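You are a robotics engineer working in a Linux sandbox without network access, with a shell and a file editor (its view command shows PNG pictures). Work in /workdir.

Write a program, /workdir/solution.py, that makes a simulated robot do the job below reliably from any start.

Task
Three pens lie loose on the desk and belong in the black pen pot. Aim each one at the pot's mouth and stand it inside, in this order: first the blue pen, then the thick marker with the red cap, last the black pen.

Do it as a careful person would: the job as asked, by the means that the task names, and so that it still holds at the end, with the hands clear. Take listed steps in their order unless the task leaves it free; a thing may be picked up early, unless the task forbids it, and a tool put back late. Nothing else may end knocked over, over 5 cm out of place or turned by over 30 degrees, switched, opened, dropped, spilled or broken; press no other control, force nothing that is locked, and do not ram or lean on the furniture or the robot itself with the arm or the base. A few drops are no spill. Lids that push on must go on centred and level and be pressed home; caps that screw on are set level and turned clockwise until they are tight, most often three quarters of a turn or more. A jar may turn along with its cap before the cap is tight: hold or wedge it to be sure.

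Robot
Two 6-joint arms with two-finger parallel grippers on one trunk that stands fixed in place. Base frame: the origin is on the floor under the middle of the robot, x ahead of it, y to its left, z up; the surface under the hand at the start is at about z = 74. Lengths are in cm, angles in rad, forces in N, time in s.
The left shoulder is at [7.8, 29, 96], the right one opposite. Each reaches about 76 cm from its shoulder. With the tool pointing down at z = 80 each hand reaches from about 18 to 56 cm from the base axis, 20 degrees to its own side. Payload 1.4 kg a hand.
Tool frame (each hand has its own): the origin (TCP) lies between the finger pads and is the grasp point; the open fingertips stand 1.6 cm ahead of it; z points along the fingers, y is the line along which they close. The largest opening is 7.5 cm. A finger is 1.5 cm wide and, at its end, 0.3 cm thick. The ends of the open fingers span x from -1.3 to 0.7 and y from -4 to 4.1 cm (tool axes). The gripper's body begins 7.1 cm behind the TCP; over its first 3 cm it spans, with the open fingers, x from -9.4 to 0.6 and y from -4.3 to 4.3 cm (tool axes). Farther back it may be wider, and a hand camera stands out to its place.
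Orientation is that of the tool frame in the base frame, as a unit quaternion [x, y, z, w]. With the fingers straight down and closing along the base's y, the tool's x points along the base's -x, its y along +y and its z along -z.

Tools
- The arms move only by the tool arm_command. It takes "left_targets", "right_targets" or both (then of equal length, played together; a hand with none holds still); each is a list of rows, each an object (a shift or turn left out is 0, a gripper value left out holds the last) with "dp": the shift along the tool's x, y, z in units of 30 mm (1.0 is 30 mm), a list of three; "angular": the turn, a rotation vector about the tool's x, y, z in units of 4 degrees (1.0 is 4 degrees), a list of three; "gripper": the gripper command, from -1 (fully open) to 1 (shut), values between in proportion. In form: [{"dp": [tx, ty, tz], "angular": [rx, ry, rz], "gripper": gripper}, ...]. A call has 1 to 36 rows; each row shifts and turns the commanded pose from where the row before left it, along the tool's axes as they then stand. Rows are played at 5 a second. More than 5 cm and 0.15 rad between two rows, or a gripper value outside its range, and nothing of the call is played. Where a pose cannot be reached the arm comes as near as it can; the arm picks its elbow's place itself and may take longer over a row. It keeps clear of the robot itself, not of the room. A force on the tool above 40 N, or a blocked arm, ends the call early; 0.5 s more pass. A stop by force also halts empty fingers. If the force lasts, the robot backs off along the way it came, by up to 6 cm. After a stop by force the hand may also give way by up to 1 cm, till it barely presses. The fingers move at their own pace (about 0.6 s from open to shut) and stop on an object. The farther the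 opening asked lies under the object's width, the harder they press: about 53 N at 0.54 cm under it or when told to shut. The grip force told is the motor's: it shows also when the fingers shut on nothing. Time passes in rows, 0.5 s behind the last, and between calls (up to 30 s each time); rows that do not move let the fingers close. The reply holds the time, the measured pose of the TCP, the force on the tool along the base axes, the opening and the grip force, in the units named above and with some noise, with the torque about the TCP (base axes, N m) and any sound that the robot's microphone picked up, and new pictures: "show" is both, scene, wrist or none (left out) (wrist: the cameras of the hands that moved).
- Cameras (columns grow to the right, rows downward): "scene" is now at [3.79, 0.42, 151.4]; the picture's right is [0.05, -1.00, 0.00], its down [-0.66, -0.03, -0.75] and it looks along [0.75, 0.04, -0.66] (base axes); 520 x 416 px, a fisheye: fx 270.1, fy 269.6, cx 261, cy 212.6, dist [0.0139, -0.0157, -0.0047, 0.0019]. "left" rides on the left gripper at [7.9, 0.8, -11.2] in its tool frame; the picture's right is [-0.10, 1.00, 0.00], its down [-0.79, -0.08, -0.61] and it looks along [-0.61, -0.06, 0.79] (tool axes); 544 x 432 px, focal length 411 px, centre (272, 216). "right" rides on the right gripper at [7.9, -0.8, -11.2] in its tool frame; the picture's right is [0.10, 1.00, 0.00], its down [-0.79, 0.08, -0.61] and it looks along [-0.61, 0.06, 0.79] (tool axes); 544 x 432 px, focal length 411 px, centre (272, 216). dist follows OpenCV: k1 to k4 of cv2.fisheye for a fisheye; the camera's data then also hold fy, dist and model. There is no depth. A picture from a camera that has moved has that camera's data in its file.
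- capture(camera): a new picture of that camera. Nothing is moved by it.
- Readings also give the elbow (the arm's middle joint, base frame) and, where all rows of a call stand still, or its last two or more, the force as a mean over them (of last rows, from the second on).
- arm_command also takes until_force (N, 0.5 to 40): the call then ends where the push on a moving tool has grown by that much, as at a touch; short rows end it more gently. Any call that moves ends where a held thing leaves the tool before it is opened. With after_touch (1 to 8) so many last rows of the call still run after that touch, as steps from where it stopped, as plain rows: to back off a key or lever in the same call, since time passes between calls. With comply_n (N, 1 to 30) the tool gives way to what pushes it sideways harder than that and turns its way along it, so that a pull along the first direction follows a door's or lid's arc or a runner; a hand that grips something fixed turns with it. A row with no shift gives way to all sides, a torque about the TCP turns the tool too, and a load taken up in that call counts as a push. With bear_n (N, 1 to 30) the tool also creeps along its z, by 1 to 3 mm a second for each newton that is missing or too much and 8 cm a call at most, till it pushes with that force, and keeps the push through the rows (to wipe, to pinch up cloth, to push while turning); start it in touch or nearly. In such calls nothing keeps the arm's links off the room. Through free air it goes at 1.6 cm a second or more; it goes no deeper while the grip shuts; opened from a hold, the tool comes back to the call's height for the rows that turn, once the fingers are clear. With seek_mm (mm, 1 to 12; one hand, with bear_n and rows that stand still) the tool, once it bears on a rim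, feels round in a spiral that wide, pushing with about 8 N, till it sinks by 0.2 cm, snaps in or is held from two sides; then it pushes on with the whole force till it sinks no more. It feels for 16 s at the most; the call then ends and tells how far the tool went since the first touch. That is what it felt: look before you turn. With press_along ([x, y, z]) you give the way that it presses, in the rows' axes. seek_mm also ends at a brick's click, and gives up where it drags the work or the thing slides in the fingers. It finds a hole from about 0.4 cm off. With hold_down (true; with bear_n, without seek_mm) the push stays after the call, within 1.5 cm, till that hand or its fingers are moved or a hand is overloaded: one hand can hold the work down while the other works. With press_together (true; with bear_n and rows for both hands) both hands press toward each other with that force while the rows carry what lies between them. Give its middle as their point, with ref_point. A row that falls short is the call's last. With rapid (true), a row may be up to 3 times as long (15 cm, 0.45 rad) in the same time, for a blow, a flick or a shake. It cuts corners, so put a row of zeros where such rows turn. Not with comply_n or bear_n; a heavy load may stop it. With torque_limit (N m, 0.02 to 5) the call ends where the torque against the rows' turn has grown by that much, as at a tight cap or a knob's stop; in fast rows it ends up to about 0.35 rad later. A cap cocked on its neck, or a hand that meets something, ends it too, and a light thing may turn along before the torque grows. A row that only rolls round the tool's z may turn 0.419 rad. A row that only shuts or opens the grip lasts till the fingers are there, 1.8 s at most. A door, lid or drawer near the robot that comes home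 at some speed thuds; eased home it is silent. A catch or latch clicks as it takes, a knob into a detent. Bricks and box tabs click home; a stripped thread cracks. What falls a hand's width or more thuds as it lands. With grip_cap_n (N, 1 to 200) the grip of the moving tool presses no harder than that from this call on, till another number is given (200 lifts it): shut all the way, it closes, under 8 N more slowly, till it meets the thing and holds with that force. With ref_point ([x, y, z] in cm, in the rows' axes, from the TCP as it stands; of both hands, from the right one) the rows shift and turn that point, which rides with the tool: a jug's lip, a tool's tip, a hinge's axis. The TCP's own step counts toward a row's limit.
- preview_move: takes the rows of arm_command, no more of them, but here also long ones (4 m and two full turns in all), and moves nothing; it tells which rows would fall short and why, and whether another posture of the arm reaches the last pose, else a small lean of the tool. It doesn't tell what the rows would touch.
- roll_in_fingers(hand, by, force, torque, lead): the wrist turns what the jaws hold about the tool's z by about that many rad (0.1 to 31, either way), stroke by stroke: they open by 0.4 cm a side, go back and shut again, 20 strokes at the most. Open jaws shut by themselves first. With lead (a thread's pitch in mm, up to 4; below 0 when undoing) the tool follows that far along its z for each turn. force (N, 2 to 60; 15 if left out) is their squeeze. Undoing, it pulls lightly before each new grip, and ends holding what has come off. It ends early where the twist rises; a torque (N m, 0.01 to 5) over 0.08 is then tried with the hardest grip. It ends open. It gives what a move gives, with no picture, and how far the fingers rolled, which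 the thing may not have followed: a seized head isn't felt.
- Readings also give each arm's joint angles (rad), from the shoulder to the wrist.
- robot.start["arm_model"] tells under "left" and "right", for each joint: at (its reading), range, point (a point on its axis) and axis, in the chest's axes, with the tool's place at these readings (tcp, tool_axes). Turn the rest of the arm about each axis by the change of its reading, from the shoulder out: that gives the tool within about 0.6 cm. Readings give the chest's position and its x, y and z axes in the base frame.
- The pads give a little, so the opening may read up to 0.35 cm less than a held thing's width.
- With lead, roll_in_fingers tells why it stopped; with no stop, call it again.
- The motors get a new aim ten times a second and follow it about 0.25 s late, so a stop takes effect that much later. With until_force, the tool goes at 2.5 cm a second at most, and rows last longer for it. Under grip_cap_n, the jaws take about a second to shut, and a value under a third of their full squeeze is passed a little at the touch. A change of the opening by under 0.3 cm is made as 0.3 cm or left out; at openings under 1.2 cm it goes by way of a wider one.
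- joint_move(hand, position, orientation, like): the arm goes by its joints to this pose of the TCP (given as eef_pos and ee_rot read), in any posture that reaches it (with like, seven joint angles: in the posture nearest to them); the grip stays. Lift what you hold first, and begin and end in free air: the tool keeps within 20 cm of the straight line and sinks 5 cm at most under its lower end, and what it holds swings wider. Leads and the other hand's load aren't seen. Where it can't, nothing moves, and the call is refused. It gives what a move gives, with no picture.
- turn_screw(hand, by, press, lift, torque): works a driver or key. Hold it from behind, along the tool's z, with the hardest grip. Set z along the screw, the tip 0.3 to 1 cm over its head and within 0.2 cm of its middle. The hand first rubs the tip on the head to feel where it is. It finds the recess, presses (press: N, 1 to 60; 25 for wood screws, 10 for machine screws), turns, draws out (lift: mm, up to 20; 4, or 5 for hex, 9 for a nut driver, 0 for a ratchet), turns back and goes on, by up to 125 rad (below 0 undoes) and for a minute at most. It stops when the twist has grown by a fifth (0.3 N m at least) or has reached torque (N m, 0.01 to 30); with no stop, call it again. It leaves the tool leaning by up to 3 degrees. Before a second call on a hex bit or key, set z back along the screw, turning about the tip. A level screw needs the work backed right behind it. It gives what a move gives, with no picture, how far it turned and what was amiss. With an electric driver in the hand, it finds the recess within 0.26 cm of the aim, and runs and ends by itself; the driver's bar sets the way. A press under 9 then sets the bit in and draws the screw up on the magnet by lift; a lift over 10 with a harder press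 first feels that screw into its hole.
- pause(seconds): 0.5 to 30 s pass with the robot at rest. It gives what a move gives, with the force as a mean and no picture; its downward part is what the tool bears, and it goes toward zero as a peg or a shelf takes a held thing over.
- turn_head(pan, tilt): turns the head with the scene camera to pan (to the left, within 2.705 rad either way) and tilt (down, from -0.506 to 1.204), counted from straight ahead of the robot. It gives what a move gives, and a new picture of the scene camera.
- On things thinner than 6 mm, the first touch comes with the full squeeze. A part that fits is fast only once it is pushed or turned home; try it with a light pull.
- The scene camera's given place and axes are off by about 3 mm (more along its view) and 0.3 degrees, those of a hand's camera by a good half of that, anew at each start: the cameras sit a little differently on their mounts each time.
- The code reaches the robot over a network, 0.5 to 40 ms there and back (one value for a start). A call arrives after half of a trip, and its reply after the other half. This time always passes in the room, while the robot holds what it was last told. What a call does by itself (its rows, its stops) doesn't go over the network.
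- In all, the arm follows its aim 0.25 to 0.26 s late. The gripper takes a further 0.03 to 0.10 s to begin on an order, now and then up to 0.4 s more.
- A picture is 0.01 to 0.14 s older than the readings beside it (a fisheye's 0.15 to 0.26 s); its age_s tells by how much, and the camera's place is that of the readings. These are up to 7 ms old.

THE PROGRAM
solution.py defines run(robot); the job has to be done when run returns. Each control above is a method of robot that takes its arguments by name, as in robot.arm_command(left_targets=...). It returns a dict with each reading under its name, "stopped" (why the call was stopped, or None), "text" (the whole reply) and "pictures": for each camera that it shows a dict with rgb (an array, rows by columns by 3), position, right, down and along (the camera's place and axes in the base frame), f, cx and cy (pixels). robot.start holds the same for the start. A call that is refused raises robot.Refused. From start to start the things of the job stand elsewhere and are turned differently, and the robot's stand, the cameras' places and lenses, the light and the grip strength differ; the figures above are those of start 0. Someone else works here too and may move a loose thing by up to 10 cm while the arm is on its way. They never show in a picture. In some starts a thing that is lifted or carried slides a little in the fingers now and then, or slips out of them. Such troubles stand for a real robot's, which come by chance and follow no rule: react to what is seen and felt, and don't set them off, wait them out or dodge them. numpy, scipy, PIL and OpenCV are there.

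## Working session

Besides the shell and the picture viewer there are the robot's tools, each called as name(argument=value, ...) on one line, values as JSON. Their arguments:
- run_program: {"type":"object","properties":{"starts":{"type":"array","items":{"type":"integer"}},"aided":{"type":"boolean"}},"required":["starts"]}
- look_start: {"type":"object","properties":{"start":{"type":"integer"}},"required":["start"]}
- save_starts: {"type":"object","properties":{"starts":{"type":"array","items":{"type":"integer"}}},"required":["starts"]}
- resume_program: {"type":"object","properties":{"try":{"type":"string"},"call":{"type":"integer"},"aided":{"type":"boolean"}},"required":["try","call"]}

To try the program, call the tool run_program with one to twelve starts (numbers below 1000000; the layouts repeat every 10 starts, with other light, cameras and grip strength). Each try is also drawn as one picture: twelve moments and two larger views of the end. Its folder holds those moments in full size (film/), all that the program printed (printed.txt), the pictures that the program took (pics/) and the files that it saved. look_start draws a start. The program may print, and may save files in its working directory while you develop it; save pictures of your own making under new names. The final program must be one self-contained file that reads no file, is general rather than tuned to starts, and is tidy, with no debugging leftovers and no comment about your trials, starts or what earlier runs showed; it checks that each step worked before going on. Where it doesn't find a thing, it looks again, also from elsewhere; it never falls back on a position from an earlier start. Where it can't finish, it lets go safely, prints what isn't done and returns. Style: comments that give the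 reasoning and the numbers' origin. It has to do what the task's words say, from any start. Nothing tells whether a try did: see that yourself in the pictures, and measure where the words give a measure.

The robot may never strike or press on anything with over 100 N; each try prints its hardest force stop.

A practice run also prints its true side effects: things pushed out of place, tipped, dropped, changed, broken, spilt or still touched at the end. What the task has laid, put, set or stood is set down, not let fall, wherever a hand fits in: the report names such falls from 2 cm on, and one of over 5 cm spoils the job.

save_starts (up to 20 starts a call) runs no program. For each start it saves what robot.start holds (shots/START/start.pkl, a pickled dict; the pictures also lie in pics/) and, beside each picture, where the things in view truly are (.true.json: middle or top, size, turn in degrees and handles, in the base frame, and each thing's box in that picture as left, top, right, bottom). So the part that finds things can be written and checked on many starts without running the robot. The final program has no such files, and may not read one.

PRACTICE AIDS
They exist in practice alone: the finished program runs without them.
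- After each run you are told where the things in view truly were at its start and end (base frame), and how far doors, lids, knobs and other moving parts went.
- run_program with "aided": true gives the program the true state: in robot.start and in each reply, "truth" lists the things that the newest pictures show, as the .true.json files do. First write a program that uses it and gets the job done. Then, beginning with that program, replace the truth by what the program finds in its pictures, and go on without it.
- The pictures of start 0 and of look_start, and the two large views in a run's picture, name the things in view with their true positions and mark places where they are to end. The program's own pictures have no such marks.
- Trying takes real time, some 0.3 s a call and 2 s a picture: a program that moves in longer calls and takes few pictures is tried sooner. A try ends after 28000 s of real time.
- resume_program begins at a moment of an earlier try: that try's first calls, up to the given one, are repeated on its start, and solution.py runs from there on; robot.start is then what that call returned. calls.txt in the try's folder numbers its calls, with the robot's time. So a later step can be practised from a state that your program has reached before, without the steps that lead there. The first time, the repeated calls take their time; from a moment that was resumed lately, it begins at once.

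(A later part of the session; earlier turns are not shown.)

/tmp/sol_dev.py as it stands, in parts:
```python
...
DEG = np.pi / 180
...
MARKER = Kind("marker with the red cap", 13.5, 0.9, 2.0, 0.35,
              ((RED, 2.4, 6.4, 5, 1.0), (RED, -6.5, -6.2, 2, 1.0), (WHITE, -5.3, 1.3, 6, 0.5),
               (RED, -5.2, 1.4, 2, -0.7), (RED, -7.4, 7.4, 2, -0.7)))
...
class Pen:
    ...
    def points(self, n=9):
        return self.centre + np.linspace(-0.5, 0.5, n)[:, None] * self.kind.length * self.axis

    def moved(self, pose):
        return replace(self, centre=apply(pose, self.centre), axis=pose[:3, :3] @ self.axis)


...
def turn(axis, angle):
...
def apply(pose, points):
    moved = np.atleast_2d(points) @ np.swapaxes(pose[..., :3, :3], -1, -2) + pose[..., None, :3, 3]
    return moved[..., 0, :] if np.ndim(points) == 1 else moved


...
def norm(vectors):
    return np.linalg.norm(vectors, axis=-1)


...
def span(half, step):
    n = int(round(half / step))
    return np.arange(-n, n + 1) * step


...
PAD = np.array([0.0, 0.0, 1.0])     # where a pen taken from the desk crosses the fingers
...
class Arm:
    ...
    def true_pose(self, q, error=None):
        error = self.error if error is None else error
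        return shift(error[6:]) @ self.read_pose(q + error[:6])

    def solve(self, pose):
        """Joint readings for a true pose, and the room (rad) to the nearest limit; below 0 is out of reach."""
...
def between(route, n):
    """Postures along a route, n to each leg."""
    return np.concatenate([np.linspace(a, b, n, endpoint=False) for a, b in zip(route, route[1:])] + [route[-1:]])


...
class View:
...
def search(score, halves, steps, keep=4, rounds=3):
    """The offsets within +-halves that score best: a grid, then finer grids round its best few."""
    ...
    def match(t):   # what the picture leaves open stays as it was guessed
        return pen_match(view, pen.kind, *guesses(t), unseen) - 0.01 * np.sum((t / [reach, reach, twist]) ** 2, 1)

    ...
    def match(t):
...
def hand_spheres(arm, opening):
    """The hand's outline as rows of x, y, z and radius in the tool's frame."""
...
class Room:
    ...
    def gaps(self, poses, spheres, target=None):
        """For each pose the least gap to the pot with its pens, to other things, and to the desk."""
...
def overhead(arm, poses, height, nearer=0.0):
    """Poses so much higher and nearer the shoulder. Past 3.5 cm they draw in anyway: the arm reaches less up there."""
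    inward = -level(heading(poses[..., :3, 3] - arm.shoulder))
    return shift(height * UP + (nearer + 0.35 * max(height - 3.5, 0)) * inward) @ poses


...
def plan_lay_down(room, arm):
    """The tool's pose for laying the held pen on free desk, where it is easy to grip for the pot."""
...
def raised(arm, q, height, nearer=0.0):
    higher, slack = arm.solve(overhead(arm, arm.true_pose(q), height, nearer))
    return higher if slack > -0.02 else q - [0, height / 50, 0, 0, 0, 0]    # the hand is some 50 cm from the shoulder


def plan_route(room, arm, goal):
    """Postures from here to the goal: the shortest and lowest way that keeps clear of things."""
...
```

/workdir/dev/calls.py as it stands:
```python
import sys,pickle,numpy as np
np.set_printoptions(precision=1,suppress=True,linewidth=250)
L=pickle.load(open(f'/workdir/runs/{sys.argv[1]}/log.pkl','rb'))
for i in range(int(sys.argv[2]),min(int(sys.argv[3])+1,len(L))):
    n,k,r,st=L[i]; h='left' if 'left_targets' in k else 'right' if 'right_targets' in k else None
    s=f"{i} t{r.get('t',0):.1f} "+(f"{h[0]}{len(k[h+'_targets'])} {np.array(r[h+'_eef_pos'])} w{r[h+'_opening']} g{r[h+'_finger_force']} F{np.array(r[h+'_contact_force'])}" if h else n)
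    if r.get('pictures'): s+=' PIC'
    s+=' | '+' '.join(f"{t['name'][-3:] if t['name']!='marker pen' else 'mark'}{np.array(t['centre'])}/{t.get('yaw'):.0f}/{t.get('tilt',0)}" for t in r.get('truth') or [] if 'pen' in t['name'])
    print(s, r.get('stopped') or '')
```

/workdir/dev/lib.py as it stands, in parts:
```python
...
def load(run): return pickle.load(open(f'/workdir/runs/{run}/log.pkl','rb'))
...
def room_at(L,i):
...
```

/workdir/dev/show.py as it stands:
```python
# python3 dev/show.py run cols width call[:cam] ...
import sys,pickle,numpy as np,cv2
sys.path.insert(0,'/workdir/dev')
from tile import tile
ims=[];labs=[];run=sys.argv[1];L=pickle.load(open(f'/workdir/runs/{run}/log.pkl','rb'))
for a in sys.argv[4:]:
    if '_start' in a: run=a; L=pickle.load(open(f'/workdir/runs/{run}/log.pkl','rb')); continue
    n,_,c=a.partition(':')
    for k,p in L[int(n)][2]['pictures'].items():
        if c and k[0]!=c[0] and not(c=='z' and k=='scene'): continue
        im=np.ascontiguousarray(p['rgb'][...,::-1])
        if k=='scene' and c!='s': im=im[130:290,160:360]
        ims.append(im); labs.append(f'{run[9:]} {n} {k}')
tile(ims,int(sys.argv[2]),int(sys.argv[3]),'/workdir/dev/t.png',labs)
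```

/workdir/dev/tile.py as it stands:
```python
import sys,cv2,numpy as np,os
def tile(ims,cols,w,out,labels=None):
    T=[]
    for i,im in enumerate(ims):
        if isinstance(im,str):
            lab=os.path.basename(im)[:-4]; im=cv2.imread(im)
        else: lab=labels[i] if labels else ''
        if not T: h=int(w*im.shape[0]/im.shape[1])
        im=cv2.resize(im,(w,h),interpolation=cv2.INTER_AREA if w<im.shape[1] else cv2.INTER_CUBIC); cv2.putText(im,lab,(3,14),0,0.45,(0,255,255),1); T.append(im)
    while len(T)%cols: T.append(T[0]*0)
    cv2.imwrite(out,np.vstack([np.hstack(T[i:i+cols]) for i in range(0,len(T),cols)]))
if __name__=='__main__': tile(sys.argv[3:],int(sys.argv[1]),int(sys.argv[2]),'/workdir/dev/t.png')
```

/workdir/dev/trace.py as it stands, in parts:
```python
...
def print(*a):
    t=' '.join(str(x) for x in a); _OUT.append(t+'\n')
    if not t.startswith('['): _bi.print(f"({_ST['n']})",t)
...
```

```bash
cd /workdir; cat > dev/e34.py <<'E'
from lib import *
import os,re
rows=[]
for d in sorted(glob.glob('/workdir/runs/0*')):
    if os.path.basename(d)[:3] not in sys.argv[1:] or not os.path.exists(d+'/log.pkl'): continue
    L=load(os.path.basename(d)); step=0
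    for line in open(d+'/trace.txt'):
        m=re.match(r'\[(\d+) t\d+\] find_pot +-> \[(.*?)\]',line)
        if m:
            T=[t for t in L[int(m[1])][2].get('truth') or [] if t['name']=='pen pot']
            if T: bias=np.fromstring(m[2],sep=' ')-T[0]['centre']; bias[2]=0
        if 'plan_route' in line: step=0
        m=re.search(r'<grip \w+ flip\d al(\S+) t(\S+)',line)
        if m and 'cinf' not in line: tilt=float(m[2])
        m=re.match(r'\[(\d+)\] refine <(\w+) +\[(.*?)\] \[(.*?)\] s(\S+)> moved \[(.*?)\]',line)
        if m and float(m[5])>0.5:
            c,a,mv=(np.fromstring(m[k],sep=' ') for k in (3,4,6))
            T=[t for t in L[int(m[1])][2]['truth'] if t['name']==('marker pen' if m[2]=='marke' else 'pen')]
            if not T: continue
            t=min(T,key=lambda t:norm(t['centre']-c))
            e=(c-bias-t['centre'])@a
            rows.append((m[2],step,tilt,e,e-mv@a)); step+=1
for k in ('blue','marke','black'):
    for lo,hi in ((-50,-16),(-16,4),(4,30)):
        for s in (0,1,2):
            R=np.array([r[3:] for r in rows if r[0]==k and r[1]==s and lo<r[2]<hi]).reshape(-1,2)
            if len(R): print(k,(lo,hi),'step',s,len(R),'after: mean %.2f rms %.2f max %.2f'%(R[:,0].mean(),np.sqrt((R[:,0]**2).mean()),abs(R[:,0]).max()),'| before: mean %.2f rms %.2f max %.2f'%(R[:,1].mean(),np.sqrt((R[:,1]**2).mean()),abs(R[:,1]).max()))
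E
cd dev; python3 e34.py 008 009 011 014
```

```text
blue (-50, -16) step 0 3 after: mean -0.84 rms 0.88 max 1.05 | before: mean -0.47 rms 0.48 max 0.56
blue (-50, -16) step 1 4 after: mean -1.05 rms 1.10 max 1.29 | before: mean -0.82 rms 0.85 max 1.08
blue (-50, -16) step 2 1 after: mean -1.43 rms 1.43 max 1.43 | before: mean -1.29 rms 1.29 max 1.29
blue (-16, 4) step 0 43 after: mean -0.52 rms 0.60 max 1.01 | before: mean -0.37 rms 0.49 max 1.25
blue (-16, 4) step 1 11 after: mean -0.99 rms 1.67 max 4.92 | before: mean -0.97 rms 1.86 max 5.91
blue (-16, 4) step 2 10 after: mean -0.87 rms 1.26 max 3.47 | before: mean -1.00 rms 1.68 max 4.90
blue (4, 30) step 0 17 after: mean 0.27 rms 1.53 max 3.75 | before: mean 0.57 rms 1.94 max 5.11
blue (4, 30) step 1 43 after: mean -0.20 rms 1.06 max 3.64 | before: mean -0.21 rms 1.07 max 3.76
blue (4, 30) step 2 1 after: mean -0.25 rms 0.25 max 0.25 | before: mean -0.44 rms 0.44 max 0.44
marke (-50, -16) step 0 22 after: mean -0.00 rms 1.16 max 1.82 | before: mean 0.11 rms 0.36 max 0.56
marke (-50, -16) step 1 20 after: mean 0.28 rms 1.41 max 2.27 | before: mean 0.10 rms 1.19 max 1.93
marke (-50, -16) step 2 11 after: mean 0.53 rms 1.67 max 2.83 | before: mean 0.33 rms 1.26 max 2.26
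marke (-16, 4) step 0 35 after: mean -0.09 rms 0.42 max 0.96 | before: mean 0.08 rms 0.23 max 0.47
marke (-16, 4) step 1 11 after: mean -0.20 rms 0.71 max 1.29 | before: mean -0.05 rms 0.57 max 0.94
marke (-16, 4) step 2 3 after: mean -0.20 rms 0.75 max 1.22 | before: mean -0.51 rms 0.75 max 1.29
marke (4, 30) step 0 7 after: mean -0.07 rms 0.41 max 0.68 | before: mean -0.03 rms 0.31 max 0.54
marke (4, 30) step 1 29 after: mean -0.17 rms 0.44 max 1.06 | before: mean -0.15 rms 0.35 max 0.68
marke (4, 30) step 2 3 after: mean -0.33 rms 0.41 max 0.52 | before: mean -0.13 rms 0.13 max 0.17
black (-50, -16) step 0 4 after: mean 0.14 rms 0.66 max 0.90 | before: mean -0.24 rms 0.56 max 0.70
black (-50, -16) step 1 3 after: mean 0.18 rms 0.43 max 0.70 | before: mean -0.11 rms 0.58 max 0.92
black (-16, 4) step 0 35 after: mean -0.06 rms 0.94 max 1.73 | before: mean -0.05 rms 0.51 max 1.02
black (-16, 4) step 1 13 after: mean -0.05 rms 0.72 max 1.59 | before: mean -0.19 rms 0.76 max 1.70
black (-16, 4) step 2 6 after: mean -0.32 rms 1.06 max 2.10 | before: mean -0.41 rms 0.89 max 1.59
black (4, 30) step 0 1 after: mean 0.36 rms 0.36 max 0.36 | before: mean 0.36 rms 0.36 max 0.36
black (4, 30) step 1 24 after: mean -0.01 rms 1.05 max 1.61 | before: mean 0.07 rms 1.01 max 1.74
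black (4, 30) step 2 5 after: mean -0.15 rms 0.54 max 1.08 | before: mean 0.15 rms 0.95 max 1.40
```

```bash
cd /workdir/dev; sed -i 's/            rows.append((m\[2\],step,tilt,e,e-mv@a)); step+=1/            rows.append((m[2],step,tilt,e,e-mv@a)); step+=1\n            if abs(e)>1.7: print(os.path.basename(d),line.strip(),"e %.1f"%e)/' e34.py; python3 e34.py 008 009 011 014 | grep start
```

```text
008_start31 [121] refine <marke [ 68.49 -10.5   74.9 ] [ 0.96 -0.3   0.  ] s0.76> moved [ 0.52 -0.02  0.  ] 1.1 deg e 2.0
008_start31 [145] refine <marke [42.15  4.7  74.9 ] [ 0.95 -0.31  0.  ] s0.61> moved [-1.67  0.32  0.  ] 0.4 deg e -1.8
008_start31 [148] refine <marke [41.66  4.59 74.9 ] [ 0.95 -0.31  0.  ] s0.58> moved [-0.5  -0.11  0.  ] 0.0 deg e -2.2
008_start31 [232] refine <black [43.09 -7.49 74.5 ] [-0.73  0.68  0.  ] s0.80> moved [-2.4   0.91  0.  ] -4.5 deg e 1.8
008_start31 [235] refine <black [42.84 -7.57 74.5 ] [-0.73  0.68  0.  ] s0.74> moved [-0.25 -0.08  0.  ] 0.0 deg e 1.9
008_start34 [85] refine <marke [ 66.51 -11.47  74.9 ] [ 0.96 -0.27  0.  ] s0.72> moved [ 0.93 -0.14  0.  ] -0.4 deg e 2.2
008_start34 [89] refine <marke [ 66.43 -11.37  74.9 ] [ 0.96 -0.27  0.  ] s0.72> moved [0.72 0.19 0.  ] 3.0 deg e 2.1
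008_start36 [165] refine <black [50.46 13.46 74.5 ] [0.99 0.13 0.  ] s0.81> moved [0.85 0.25 0.  ] 0.7 deg e 1.8
009_start41 [102] refine <marke [ 67.87 -10.84  74.9 ] [ 0.98 -0.21  0.  ] s0.78> moved [ 0.66 -0.18  0.  ] 0.4 deg e 1.9
009_start41 [104] refine <marke [ 68.28 -10.74  74.9 ] [ 0.97 -0.23  0.  ] s0.78> moved [0.41 0.11 0.  ] -1.1 deg e 2.2
009_start42 [27] refine <blue  [ 47.43 -10.82  74.5 ] [-0.92  0.4   0.  ] s0.67> moved [-1.42 -0.79  0.  ] -0.7 deg e -4.9
009_start42 [29] refine <blue  [ 46.14 -10.18  74.5 ] [-0.93  0.37  0.  ] s0.65> moved [-1.29  0.64  0.  ] 1.9 deg e -3.5
009_start42 [31] refine <blue  [44.86 -9.51 74.5 ] [-0.92  0.38  0.  ] s0.76> moved [-1.28  0.67  0.  ] -0.7 deg e -2.0
009_start43 [29] refine <blue  [ 50.54 -11.94  74.5 ] [0.01 1.   0.  ] s0.83> moved [ 0.42 -1.8   0.  ] -3.0 deg e 3.3
009_start43 [32] refine <blue  [ 50.65 -11.63  74.5 ] [0.04 1.   0.  ] s0.77> moved [0.11 0.31 0.  ] -1.9 deg e 3.6
009_start44 [101] refine <marke [69.47 -7.72 74.9 ] [ 0.98 -0.18  0.  ] s0.83> moved [ 0.74 -0.13  0.  ] 0.0 deg e 1.9
009_start44 [103] refine <marke [70.   -7.93 74.9 ] [ 0.99 -0.17  0.  ] s0.83> moved [ 0.53 -0.21  0.  ] 0.4 deg e 2.5
009_start45 [157] refine <black [47.36 19.67 74.5 ] [-0.99 -0.13  0.  ] s0.57> moved [-2.49 -0.25  0.  ] 1.9 deg e 1.8
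009_start45 [160] refine <black [46.42 19.63 74.5 ] [-0.99 -0.14  0.  ] s0.60> moved [-0.94 -0.05  0.  ] 0.4 deg e 2.8
009_start45 [162] refine <black [45.36 19.59 74.5 ] [-0.98 -0.21  0.  ] s0.61> moved [-1.07 -0.03  0.  ] 4.1 deg e 3.8
009_start45 [164] refine <black [46.41 20.05 74.5 ] [-0.98 -0.18  0.  ] s0.69> moved [1.05 0.45 0.  ] -1.5 deg e 2.7
009_start47 [27] refine <blue  [45.5  -6.03 74.5 ] [-0.01  1.    0.  ] s0.81> moved [0.09 0.26 0.  ] -3.7 deg e 3.7
009_start47 [30] refine <blue  [45.69 -6.27 74.5 ] [0.01 1.   0.  ] s0.76> moved [ 0.19 -0.25  0.  ] -1.1 deg e 3.5
011_start55 [215] refine <black [47.5  20.18 74.5 ] [1.   0.09 0.  ] s0.60> moved [-2.23  0.35  0.  ] -0.4 deg e -1.7
011_start58 [29] refine <blue  [ 50.95 -11.8   74.5 ] [-0.03  1.    0.  ] s0.83> moved [-0.29 -1.4   0.  ] -9.7 deg e 3.4
011_start58 [32] refine <blue  [ 51.   -12.12  74.5 ] [-0.03  1.    0.  ] s0.82> moved [ 0.05 -0.31  0.  ] -0.4 deg e 3.1
011_start58 [152] refine <marke [71.71 -5.24 74.9 ] [-1.   0.1  0. ] s0.58> moved [ 0.56 -0.33  0.  ] -6.0 deg e -2.1
011_start58 [197] refine <marke [71.89 -5.54 74.9 ] [-1.    0.01  0.  ] s0.60> moved [ 0.76 -0.52  0.  ] -1.5 deg e -2.2
014_start61 [143] refine <marke [68.33 -8.1  74.9 ] [ 1.   -0.08  0.  ] s0.73> moved [ 0.6  -0.26  0.  ] 1.9 deg e 1.9
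014_start63 [127] refine <marke [ 60.11 -12.86  74.9 ] [-0.91 -0.41  0.  ] s0.78> moved [-0.02  1.62  0.  ] -1.9 deg e -1.9
014_start64 [142] refine <marke [ 67.47 -11.78  74.9 ] [ 0.93 -0.36  0.  ] s0.74> moved [ 0.72 -0.22  0.  ] -0.7 deg e 1.8
014_start64 [144] refine <marke [ 68.43 -12.07  74.9 ] [ 0.93 -0.37  0.  ] s0.73> moved [ 0.96 -0.29  0.  ] -0.7 deg e 2.8
014_start64 [152] refine <marke [ 67.31 -12.39  74.9 ] [ 0.96 -0.27  0.  ] s0.62> moved [ 1.08 -1.4   0.  ] 4.5 deg e 1.8
014_start64 [155] refine <marke [ 67.51 -11.7   74.9 ] [ 0.93 -0.38  0.  ] s0.74> moved [0.19 0.69 0.  ] -6.4 deg e 1.8
014_start64 [157] refine <marke [ 68.2  -11.98  74.9 ] [ 0.94 -0.35  0.  ] s0.70> moved [ 0.69 -0.28  0.  ] 1.9 deg e 2.6
014_start64 [159] refine <marke [ 69.02 -12.29  74.9 ] [ 0.9  -0.44  0.  ] s0.62> moved [ 0.82 -0.3   0.  ] -6.0 deg e 3.5
014_start64 [302] refine <black [44.12 -3.49 74.5 ] [-0.76  0.65  0.  ] s0.77> moved [-1.29  0.62  0.  ] 0.0 deg e 1.7
014_start65 [147] refine <marke [54.79 -3.19 74.9 ] [0.99 0.12 0.  ] s0.85> moved [1.05 0.53 0.  ] -3.4 deg e 2.3
014_start65 [149] refine <marke [54.51 -3.52 74.9 ] [0.99 0.1  0.  ] s0.86> moved [-0.28 -0.33  0.  ] -0.7 deg e 1.9
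014_start68 [225] refine <black [47.04  8.87 74.5 ] [ 0.58 -0.82  0.  ] s0.66> moved [-0.28  0.42  0.  ] 1.5 deg e -2.1
```

```bash
cd /workdir/dev; python3 calls.py 009_start43 24 42 | cut -c1-150; grep -E "blue|grip|Look" ../runs/009_start43/trace.txt | head -24 | cut -c1-220; python3 show.py 009_start43 2 544 29:r 32:r
```

```text
24 t53.1 r1 [ 48.  -18.5  97.4] w7.5 g0.1 F[-6.3 -1.7 -2.4] PIC | pen[ 50.5 -15.5  74.5]/-90/0 pot[54.  -5.  78.9]/-90/0 mark[ 59.6 -14.7  74.9]/-148/
25 t56.2 r11 [ 26.6 -31.2 100.1] w7.5 g0.1 F[3.8 1.2 1.4] | pen[ 50.5 -15.5  74.5]/-90/0 pot[54.  -5.  78.9]/-90/0 mark[ 59.6 -14.7  74.9]/-148/0 pen[
26 t59.7 l14 [ 48.6  16.4 101.6] w7.5 g0.2 F[-6.   0.8 -3.8] | pen[ 50.5 -15.5  74.5]/-90/0 pot[54.  -5.  78.9]/-90/0 mark[ 59.6 -14.7  74.9]/-148/0 p
27 t60.4 l1 [ 48.6  16.4 101.6] w7.5 g0.0 F[-6.9  1.3 -4. ] PIC | pen[ 50.5 -15.5  74.5]/-90/0 pot[54.  -5.  78.9]/-90/0 mark[ 59.6 -14.7  74.9]/-148/
28 t64.7 r17 [ 49.4 -15.6  83.8] w7.5 g0.0 F[-3.  -1.4  0.3] | pen[ 50.5 -15.5  74.5]/-90/0 pot[54.  -5.  78.9]/-90/0 mark[ 59.6 -14.7  74.9]/-148/0 p
29 t65.5 r1 [ 49.4 -15.6  83.8] w7.5 g0.2 F[-4.5 -0.7  0.6] PIC | pen[ 50.5 -15.5  74.5]/-90/0 pot[54.  -5.  78.9]/-90/0 mark[ 59.6 -14.7  74.9]/-148/
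30 t66.8 r1 [ 49.5 -15.5  83.7] w3.05 g0.1 F[-2.5 -0.8  0. ] | pen[ 50.5 -15.5  74.5]/-90/0 pot[54.  -5.  78.9]/-90/0 mark[ 59.6 -14.7  74.9]/-148/0 p
31 t68.7 r7 [ 50.9 -16.2  79.1] w3.05 g0.0 F[ 1.5 -0.4  1.6] | pen[ 50.5 -15.5  74.5]/-90/0 pot[54.  -5.  78.9]/-90/0 mark[ 59.6 -14.7  74.9]/-148/0 p
32 t69.5 r1 [ 50.9 -16.2  79.1] w3.05 g0.0 F[ 0.  -1.5  0.5] PIC | pen[ 50.5 -15.5  74.5]/-90/0 pot[54.  -5.  78.9]/-90/0 mark[ 59.6 -14.7  74.9]/-148
33 t70.8 r4 [ 50.8 -16.2  76.5] w3.05 g0.3 F[-2.4 -1.7  1.8] | pen[ 50.5 -15.5  74.5]/-90/0 pot[54.  -5.  78.9]/-90/0 mark[ 59.6 -14.7  74.9]/-148/0 p
34 t71.5 r1 [ 50.8 -16.2  76.1] w3.05 g0.1 F[-0.8 -1.2  1.5] | pen[ 50.5 -15.5  74.5]/-90/0 pot[54.  -5.  78.9]/-90/0 mark[ 59.6 -14.7  74.9]/-148/0 p
35 t72.2 r1 [ 50.8 -16.2  75.8] w3.05 g0.0 F[-1.1 -0.2  1.3] | pen[ 50.5 -15.5  74.5]/-90/0 pot[54.  -5.  78.9]/-90/0 mark[ 59.6 -14.7  74.9]/-148/0 p
36 t73.0 r1 [ 50.9 -16.2  75.6] w3.05 g0.0 F[-1.   0.2  1.9] | pen[ 50.5 -15.5  74.5]/-90/0 pot[54.  -5.  78.9]/-90/0 mark[ 59.6 -14.7  74.9]/-148/0 p
37 t73.7 r1 [ 50.9 -16.2  75.5] w3.05 g0.0 F[ 2.6 -0.4  4.7] | pen[ 50.5 -15.5  74.5]/-90/0 pot[54.  -5.  78.9]/-90/0 mark[ 59.6 -14.7  74.9]/-148/0 p
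38 t74.4 r1 [ 50.9 -16.2  75.5] w3.05 g0.0 F[1.5 0.  5.3] | pen[ 50.5 -15.5  74.5]/-90/0 pot[54.  -5.  78.9]/-90/0 mark[ 59.6 -14.7  74.9]/-148/0 pen[
39 t76.1 r1 [ 50.7 -16.2  75.4] w0.89 g31.7 F[-3.2 -0.9  5.4] | pen[ 50.4 -15.5  74.5]/-92/10 pot[54.  -5.  78.9]/-90/0 mark[ 59.6 -14.7  74.9]/-148/0
40 t78.0 r7 [ 49.6 -16.4  78.2] w0.88 g31.6 F[ 1.   0.2 -1.8] | pen[ 49.3 -15.6  77.1]/-92/8 pot[54.  -5.  78.9]/-90/0 mark[ 59.6 -14.7  74.9]/-148/0 
41 t80.0 r7 [ 47.3 -16.9  87. ] w0.88 g31.6 F[ 0.   0.5 -2.9] | pen[ 47.  -16.   85.8]/-92/7 pot[54.  -5.  78.9]/-90/0 mark[ 59.6 -14.7  74.9]/-148/0 
42 t81.0 r1 [ 47.3 -16.9  87. ] w3.48 g0.0 F[-0.6  0.4 -1.5] | pen[ 47.9 -16.2  74.5]/-95/178 pot[54.  -5.  78.9]/-90/0 mark[ 59.6 -14.7  74.9]/-148/0
[4 t6] find_pen  -> <blue  [ 50.49 -15.    74.5 ] [-0.01 -1.    0.  ] s0.67> 
STAGED hide <blue  [ 50.49 -15.    74.5 ] [-0.01 -1.    0.  ] s0.67>
[24 t53] find_pen  -> <blue  [ 50.12 -10.15  74.5 ] [-0.05  1.    0.  ] s0.73> 
[25 t56] plan_grip  -> <grip right flip0 al-4.4 t15 l0 c0.25> 
[25 t56] plan_grip  -> <grip right flip0 al-2.2 t5 l0 c0.28> 
[29] refine <blue  [ 50.54 -11.94  74.5 ] [0.01 1.   0.  ] s0.83> moved [ 0.42 -1.8   0.  ] -3.0 deg
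[29 t66] plan_grip  -> <grip right flip0 al-4.4 t10 l-5 c0.97> 
[32] refine <blue  [ 50.65 -11.63  74.5 ] [0.04 1.   0.  ] s0.77> moved [0.11 0.31 0.  ] -1.9 deg
[40 t78] pick  ->  right@[ 49.15 -16.36  78.59] w0.88 <blue  [4.28 0.   2.01] [ 0.98 -0.    0.17] s0.77>
STAGED drop on the way right@[ 46.78 -16.95  87.33] w0.88 <blue  [4.28 0.   2.01] [ 0.98 -0.    0.17] s0.77>
Looking again: the blue pen slipped out of the fingers.
[47 t91] find_pen  -> <blue  [ 47.95 -15.42  74.5 ] [-0.07 -1.    0.  ] s0.72> 
[47 t91] plan_grip  -> <grip right flip3 al-4.4 t10 l0 c0.29> 
[47 t91] plan_grip  -> <grip right flip3 al0.0 t5 l0 c0.25> 
[51] refine <blue  [ 48.05 -15.61  74.5 ] [-0.06 -1.    0.  ] s0.68> moved [ 0.1  -0.19  0.  ] 0.4 deg
[51 t102] plan_grip  -> <grip right flip3 al-4.4 t10 l0 c0.10> 
[54] refine <blue  [ 47.99 -15.92  74.5 ] [-0.07 -1.    0.  ] s0.73> moved [-0.06 -0.31  0.  ] -0.4 deg
[63 t116] pick  ->  right@[ 46.59 -20.56  78.96] w0.84 <blue  [4.14 0.   1.95] [-0.98  0.   -0.17] s0.73>
[66 t125] find_held  -> <blue  [ 4.47 -0.06  2.22] [-0.99  0.   -0.17] s0.67> was <blue  [4.14 0.   1.95] [-0.98  0.   -0.17] s0.73>| est [54.98 -3.64 98.62] tilt 86 true-est [0.42 0.04 0.18] yaw 56.0 tilt 94 z [91.7, 10
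[69 t128] find_held  -> <blue  [4.81 0.06 2.47] [-0.99  0.   -0.17] s0.67> was <blue  [ 4.47 -0.06  2.22] [-0.99  0.   -0.17] s0.67>| est [55.52 -2.02 98.  ] tilt 82 true-est [ 0.38 -0.08  0.5 ] yaw 53.0 tilt 98 z [91.4,
[72 t132] find_held  -> <blue  [4.8  0.25 2.53] [-0.99  0.   -0.17] s0.66> was <blue  [4.81 0.06 2.47] [-0.99  0.   -0.17] s0.67>| est [54.94 -2.76 92.35] tilt 82 true-est [ 0.36 -0.04  0.65] yaw 53.0 tilt 98 z [85.9, 10
[80 t139] find_held  -> <blue  [4.81 0.25 2.45] [-0.98  0.   -0.17] s0.66> was <blue  [4.8  0.25 2.53] [-0.99  0.   -0.17] s0.66>| est [54.5  -3.46 88.49] tilt 82 true-est [ 0.3  -0.04  0.71] yaw 52.0 tilt 98 z [82.1, 96
[97 t151] lower_in right@[53.78 -4.93 86.  ] w0.82 -> <blue  [4.81 0.25 2.45] [-0.98  0.   -0.17] s0.66> True 
[102 t160] find_standing  -> <blue  [55.33 -3.08 80.98] [0.2  0.27 0.94] s0.54> | est [55.33 -3.08 80.98] tilt 70 true-est [0.27 0.08 0.12] yaw 49.0 tilt 110 z [74.3, 88.0]
```

View /workdir/dev/t.png

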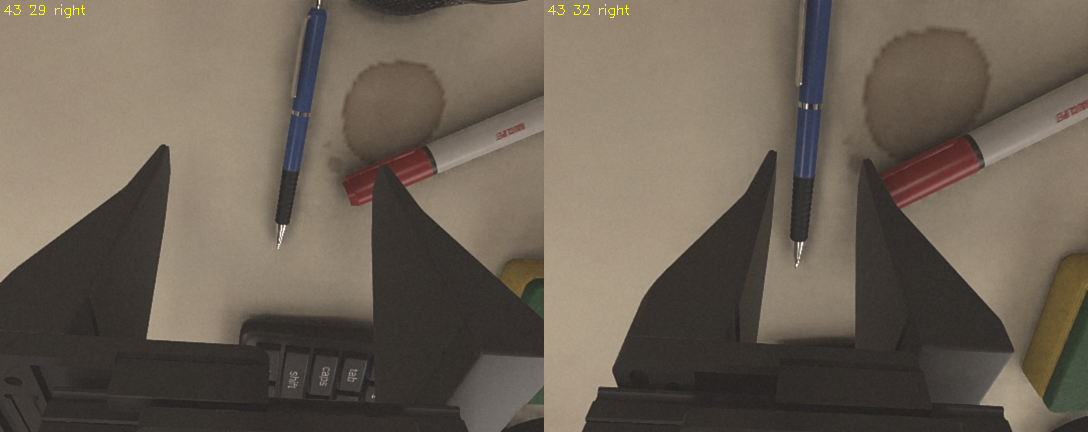

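```bash
cd /workdir; grep -E "^\[(12[0-9]|13[0-9]|14[0-2])[] ]" runs/014_start63/trace.txt | cut -c1-170; cat > dev/e35.py <<'E'
from lib import *
L=load('014_start63')
room,r,l=room_at(L,120)
r.reply=l.reply=L[141][2]; del room.lying[MARKER]
import re
line=[x for x in open('/workdir/runs/014_start63/trace.txt') if x.startswith('[141') and ' pick ' in x][0]
c,a=[np.fromstring(x,sep=' ') for x in re.findall(r'\[([-0-9. ]+)\]',line)[-2:]]
r.held=Pen(MARKER,c,a)
pose=plan_lay_down(room,r); goal=r.solve(overhead(r,pose,4.5))[0]
rt=plan_route(room,r,goal); print(r.true_pose(np.array(rt))[:,:3,3], r.held.moved(r.pose))
sp=hand_spheres(r,r.opening); pp=np.c_[r.held.points(),np.full(9,.9)]
P=r.true_pose(between(rt,8)); print('hand',room.gaps(P,sp)[0],'\npen',room.gaps(P,pp)[0]); print(room.pot,room.standing)
P=r.true_pose(between(rt,30)); print('hand',room.gaps(P,sp)[0].min(),'\npen',room.gaps(P,pp)[0].min())
E
cd dev; python3 e35.py
```

```text
[120 t193] find_pot  -> [54.27 -4.65 74.  ] 0.54 
[120 t193] find_pen  -> <blue  [47.13  9.05 74.5 ] [0.36 0.93 0.  ] s0.38> 
[120 t193] find_pen  -> <marke [ 59.34 -14.9   74.9 ] [-0.87 -0.49  0.  ] s0.65> 
[120 t193] find_pen  -> <black [47.13  9.05 74.5 ] [0.36 0.93 0.  ] s0.89> 
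[120 t193] plan_grip  -> <grip right flip0 al-4.8 t-40 l-30 sk30 cinf> 
[120 t193] plan_grip  -> <grip right flip0 al4.8 t-35 l30 sk-30 c14.58> 
[120 t193] plan_grip  -> <grip right flip0 al4.8 t-25 l-30 sk0 c2.79> 
[120 t193] plan_route right@[ 26.17 -31.91 100.11] w7.5 -> 2 stations gap 41.7
[122] refine <marke [ 60.33 -13.73  74.9 ] [-0.85 -0.53  0.  ] s0.84> moved [0.99 1.17 0.  ] 2.6 deg
[125] refine <marke [ 60.13 -14.48  74.9 ] [-0.9  -0.44  0.  ] s0.72> moved [-0.2  -0.74  0.  ] -6.4 deg
[127] refine <marke [ 60.11 -12.86  74.9 ] [-0.91 -0.41  0.  ] s0.78> moved [-0.02  1.62  0.  ] -1.9 deg
[129] refine <marke [ 59.46 -13.23  74.9 ] [-0.93 -0.38  0.  ] s0.76> moved [-0.65 -0.37  0.  ] -1.9 deg
[138 t216] feel_way right@[ 54.82 -15.83  76.43] w3.68 -> -0.43 
[141 t221] pick  ->  right@[ 53.78 -16.15  78.62] w1.68 <marke [-4.    0.    3.27] [ 0.91 -0.   -0.42] s0.76>
[141 t221] plan_entry right@[ 53.78 -16.15  78.62] w1.68 -> <entry [52.27 -5.45 74.3 ] b43 l8 c1.34> 
[141 t221] plan_entry left@[26.03 31.92 99.91] w7.5 -> <entry [53.48 -2.65 74.3 ] b-58 l8 c1.36> 
[141 t221] plan_lay_down right@[ 53.78 -16.15  78.62] w1.68 -> [38.13 11.07 76.17] 
[141 t221] plan_route right@[ 53.78 -16.15  78.62] w1.68 -> 4 stations gap 7.2
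[[ 53.78 -16.15  78.62]
 [ 40.33 -20.05  79.62]
 [ 36.3    8.74  91.65]
 [ 37.92  10.81  80.65]] Pen(kind=Kind(name='marker with the red cap', length=13.5, radius=0.9, hold=2.0, found=0.35, marks=(((2, 0.04, 0.2), 2.4, 6.4, 5, 1.0), ((2, 0.04, 0.2), -6.5, -6.2, 2, 1.0), ((1, 0.005, 0.05), -5.3, 1.3, 6, 0.5), ((2, 0.04, 0.2), -5.2, 1.4, 2, -0.7), ((2, 0.04, 0.2), -7.4, 7.4, 2, -0.7))), centre=array([ 58.19, -13.7 ,  77.54]), axis=array([-0.93, -0.37, -0.01]), score=0.0)
hand [ 5.57  6.2   6.99  7.95  8.97 10.1  11.18 12.13 13.25 10.22  8.44  5.66  5.12  6.92 10.05 13.79 18.24 17.5  16.76 16.11 15.2  14.31 13.52 12.84 12.29] 
pen [ 4.96  5.01  5.    4.93  4.79  4.62  4.75  5.23  6.04  1.72 -2.   -0.5   3.45  7.17 10.6  13.97 17.96 17.49 17.12 16.85 16.7  16.66 16.67 16.68 16.69]
[54.27 -4.65 74.  ] {Kind(name='blue pen', length=14.2, radius=0.5, hold=2.7, found=0.48, marks=(((0, 0.06, 0.3), -5.5, 5.5, 12, 1.0), ((0, 0.06, 0.3), -7.6, -6.2, 2, -0.8), ((0, 0.06, 0.3), 6.2, 7.6, 2, -0.8), ((1, 0.05, 0.08), -5.4, 2.1, 8, 2.0), ((1, 0.05, 0.08), 3.0, 5.0, 2, -1.0))): Pen(kind=Kind(name='blue pen', length=14.2, radius=0.5, hold=2.7, found=0.48, marks=(((0, 0.06, 0.3), -5.5, 5.5, 12, 1.0), ((0, 0.06, 0.3), -7.6, -6.2, 2, -0.8), ((0, 0.06, 0.3), 6.2, 7.6, 2, -0.8), ((1, 0.05, 0.08), -5.4, 2.1, 8, 2.0), ((1, 0.05, 0.08), 3.0, 5.0, 2, -1.0))), centre=array([55.63, -6.4 , 80.99]), axis=array([-0.21,  0.26, -0.94]), score=0.0)}
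hand 4.947756208952782 
pen -2.267022685024281
```

```bash
cd /workdir; cat >> dev/e35.py <<'E'
arm=r; start=arm.joints
fan = apply(turn("y", span(60, 20) * DEG), arm.held.points(6) - PAD) + PAD
ff=np.c_[fan.reshape(-1,3),np.full(42,.9)]
for route in ([start,raised(arm,start,11),raised(arm,goal,11),goal],[start,raised(arm,start,11),raised(arm,(start+goal)/2,18),goal]):
    P=r.true_pose(between(route,8)); print(r.true_pose(np.array(route))[:,:3,3]); print('hand',room.gaps(P,sp)[0],'\npen',room.gaps(P,pp)[0],'\nfan',room.gaps(P,ff)[0])
E
cd dev; python3 e35.py | tail -14
```

```text
[[ 53.78 -16.15  78.62]
 [ 51.25 -16.89  89.62]
 [ 36.3    8.74  91.65]
 [ 37.92  10.81  80.65]]
hand [ 5.57  5.64  5.73  5.83  5.93  6.21  6.77  7.56  8.13  6.43  4.98  4.87  5.95  8.25 11.31 14.68 18.24 17.5  16.76 16.11 15.2  14.31 13.52 12.84 12.29] 
pen [ 4.96  4.97  4.97  4.97  4.96  4.76  4.29  3.92  3.9  -0.25  2.81  4.18  5.68  8.53 11.5  14.6  17.96 17.49 17.12 16.85 16.7  16.66 16.67 16.68 16.69] 
fan [ 0.26  0.24  0.21  0.16  0.12  0.08  0.07  0.07  0.12 -3.04 -2.01  0.74  4.3   7.8  11.12 14.39 17.81 17.4  17.09 16.85 16.7  16.66 16.67 16.68 16.69]
[[ 53.78 -16.15  78.62]
 [ 51.25 -16.89  89.62]
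 [ 43.75  -4.38  97.16]
 [ 37.92  10.81  80.65]]
hand [ 5.57  5.64  5.73  5.83  5.93  6.21  6.77  7.56  8.13  7.59  7.46  7.52  8.21  9.3  10.3  11.49 12.85 11.25 10.15  9.79 10.11 10.37 11.06 11.88 12.29] 
pen [ 4.96  4.97  4.97  4.97  4.96  4.76  4.29  3.92  3.9   2.01  1.45  2.78  4.9   7.24  9.53 10.77 12.29 11.11 10.36 10.11 10.38 11.35 12.93 14.77 16.69] 
fan [ 0.26  0.24  0.21  0.16  0.12  0.08  0.07  0.07  0.12 -1.55 -2.69 -2.13 -1.01  0.76  2.75  4.77  6.8   7.59  8.49  9.49 10.23 11.35 12.89 14.74 16.69]
```

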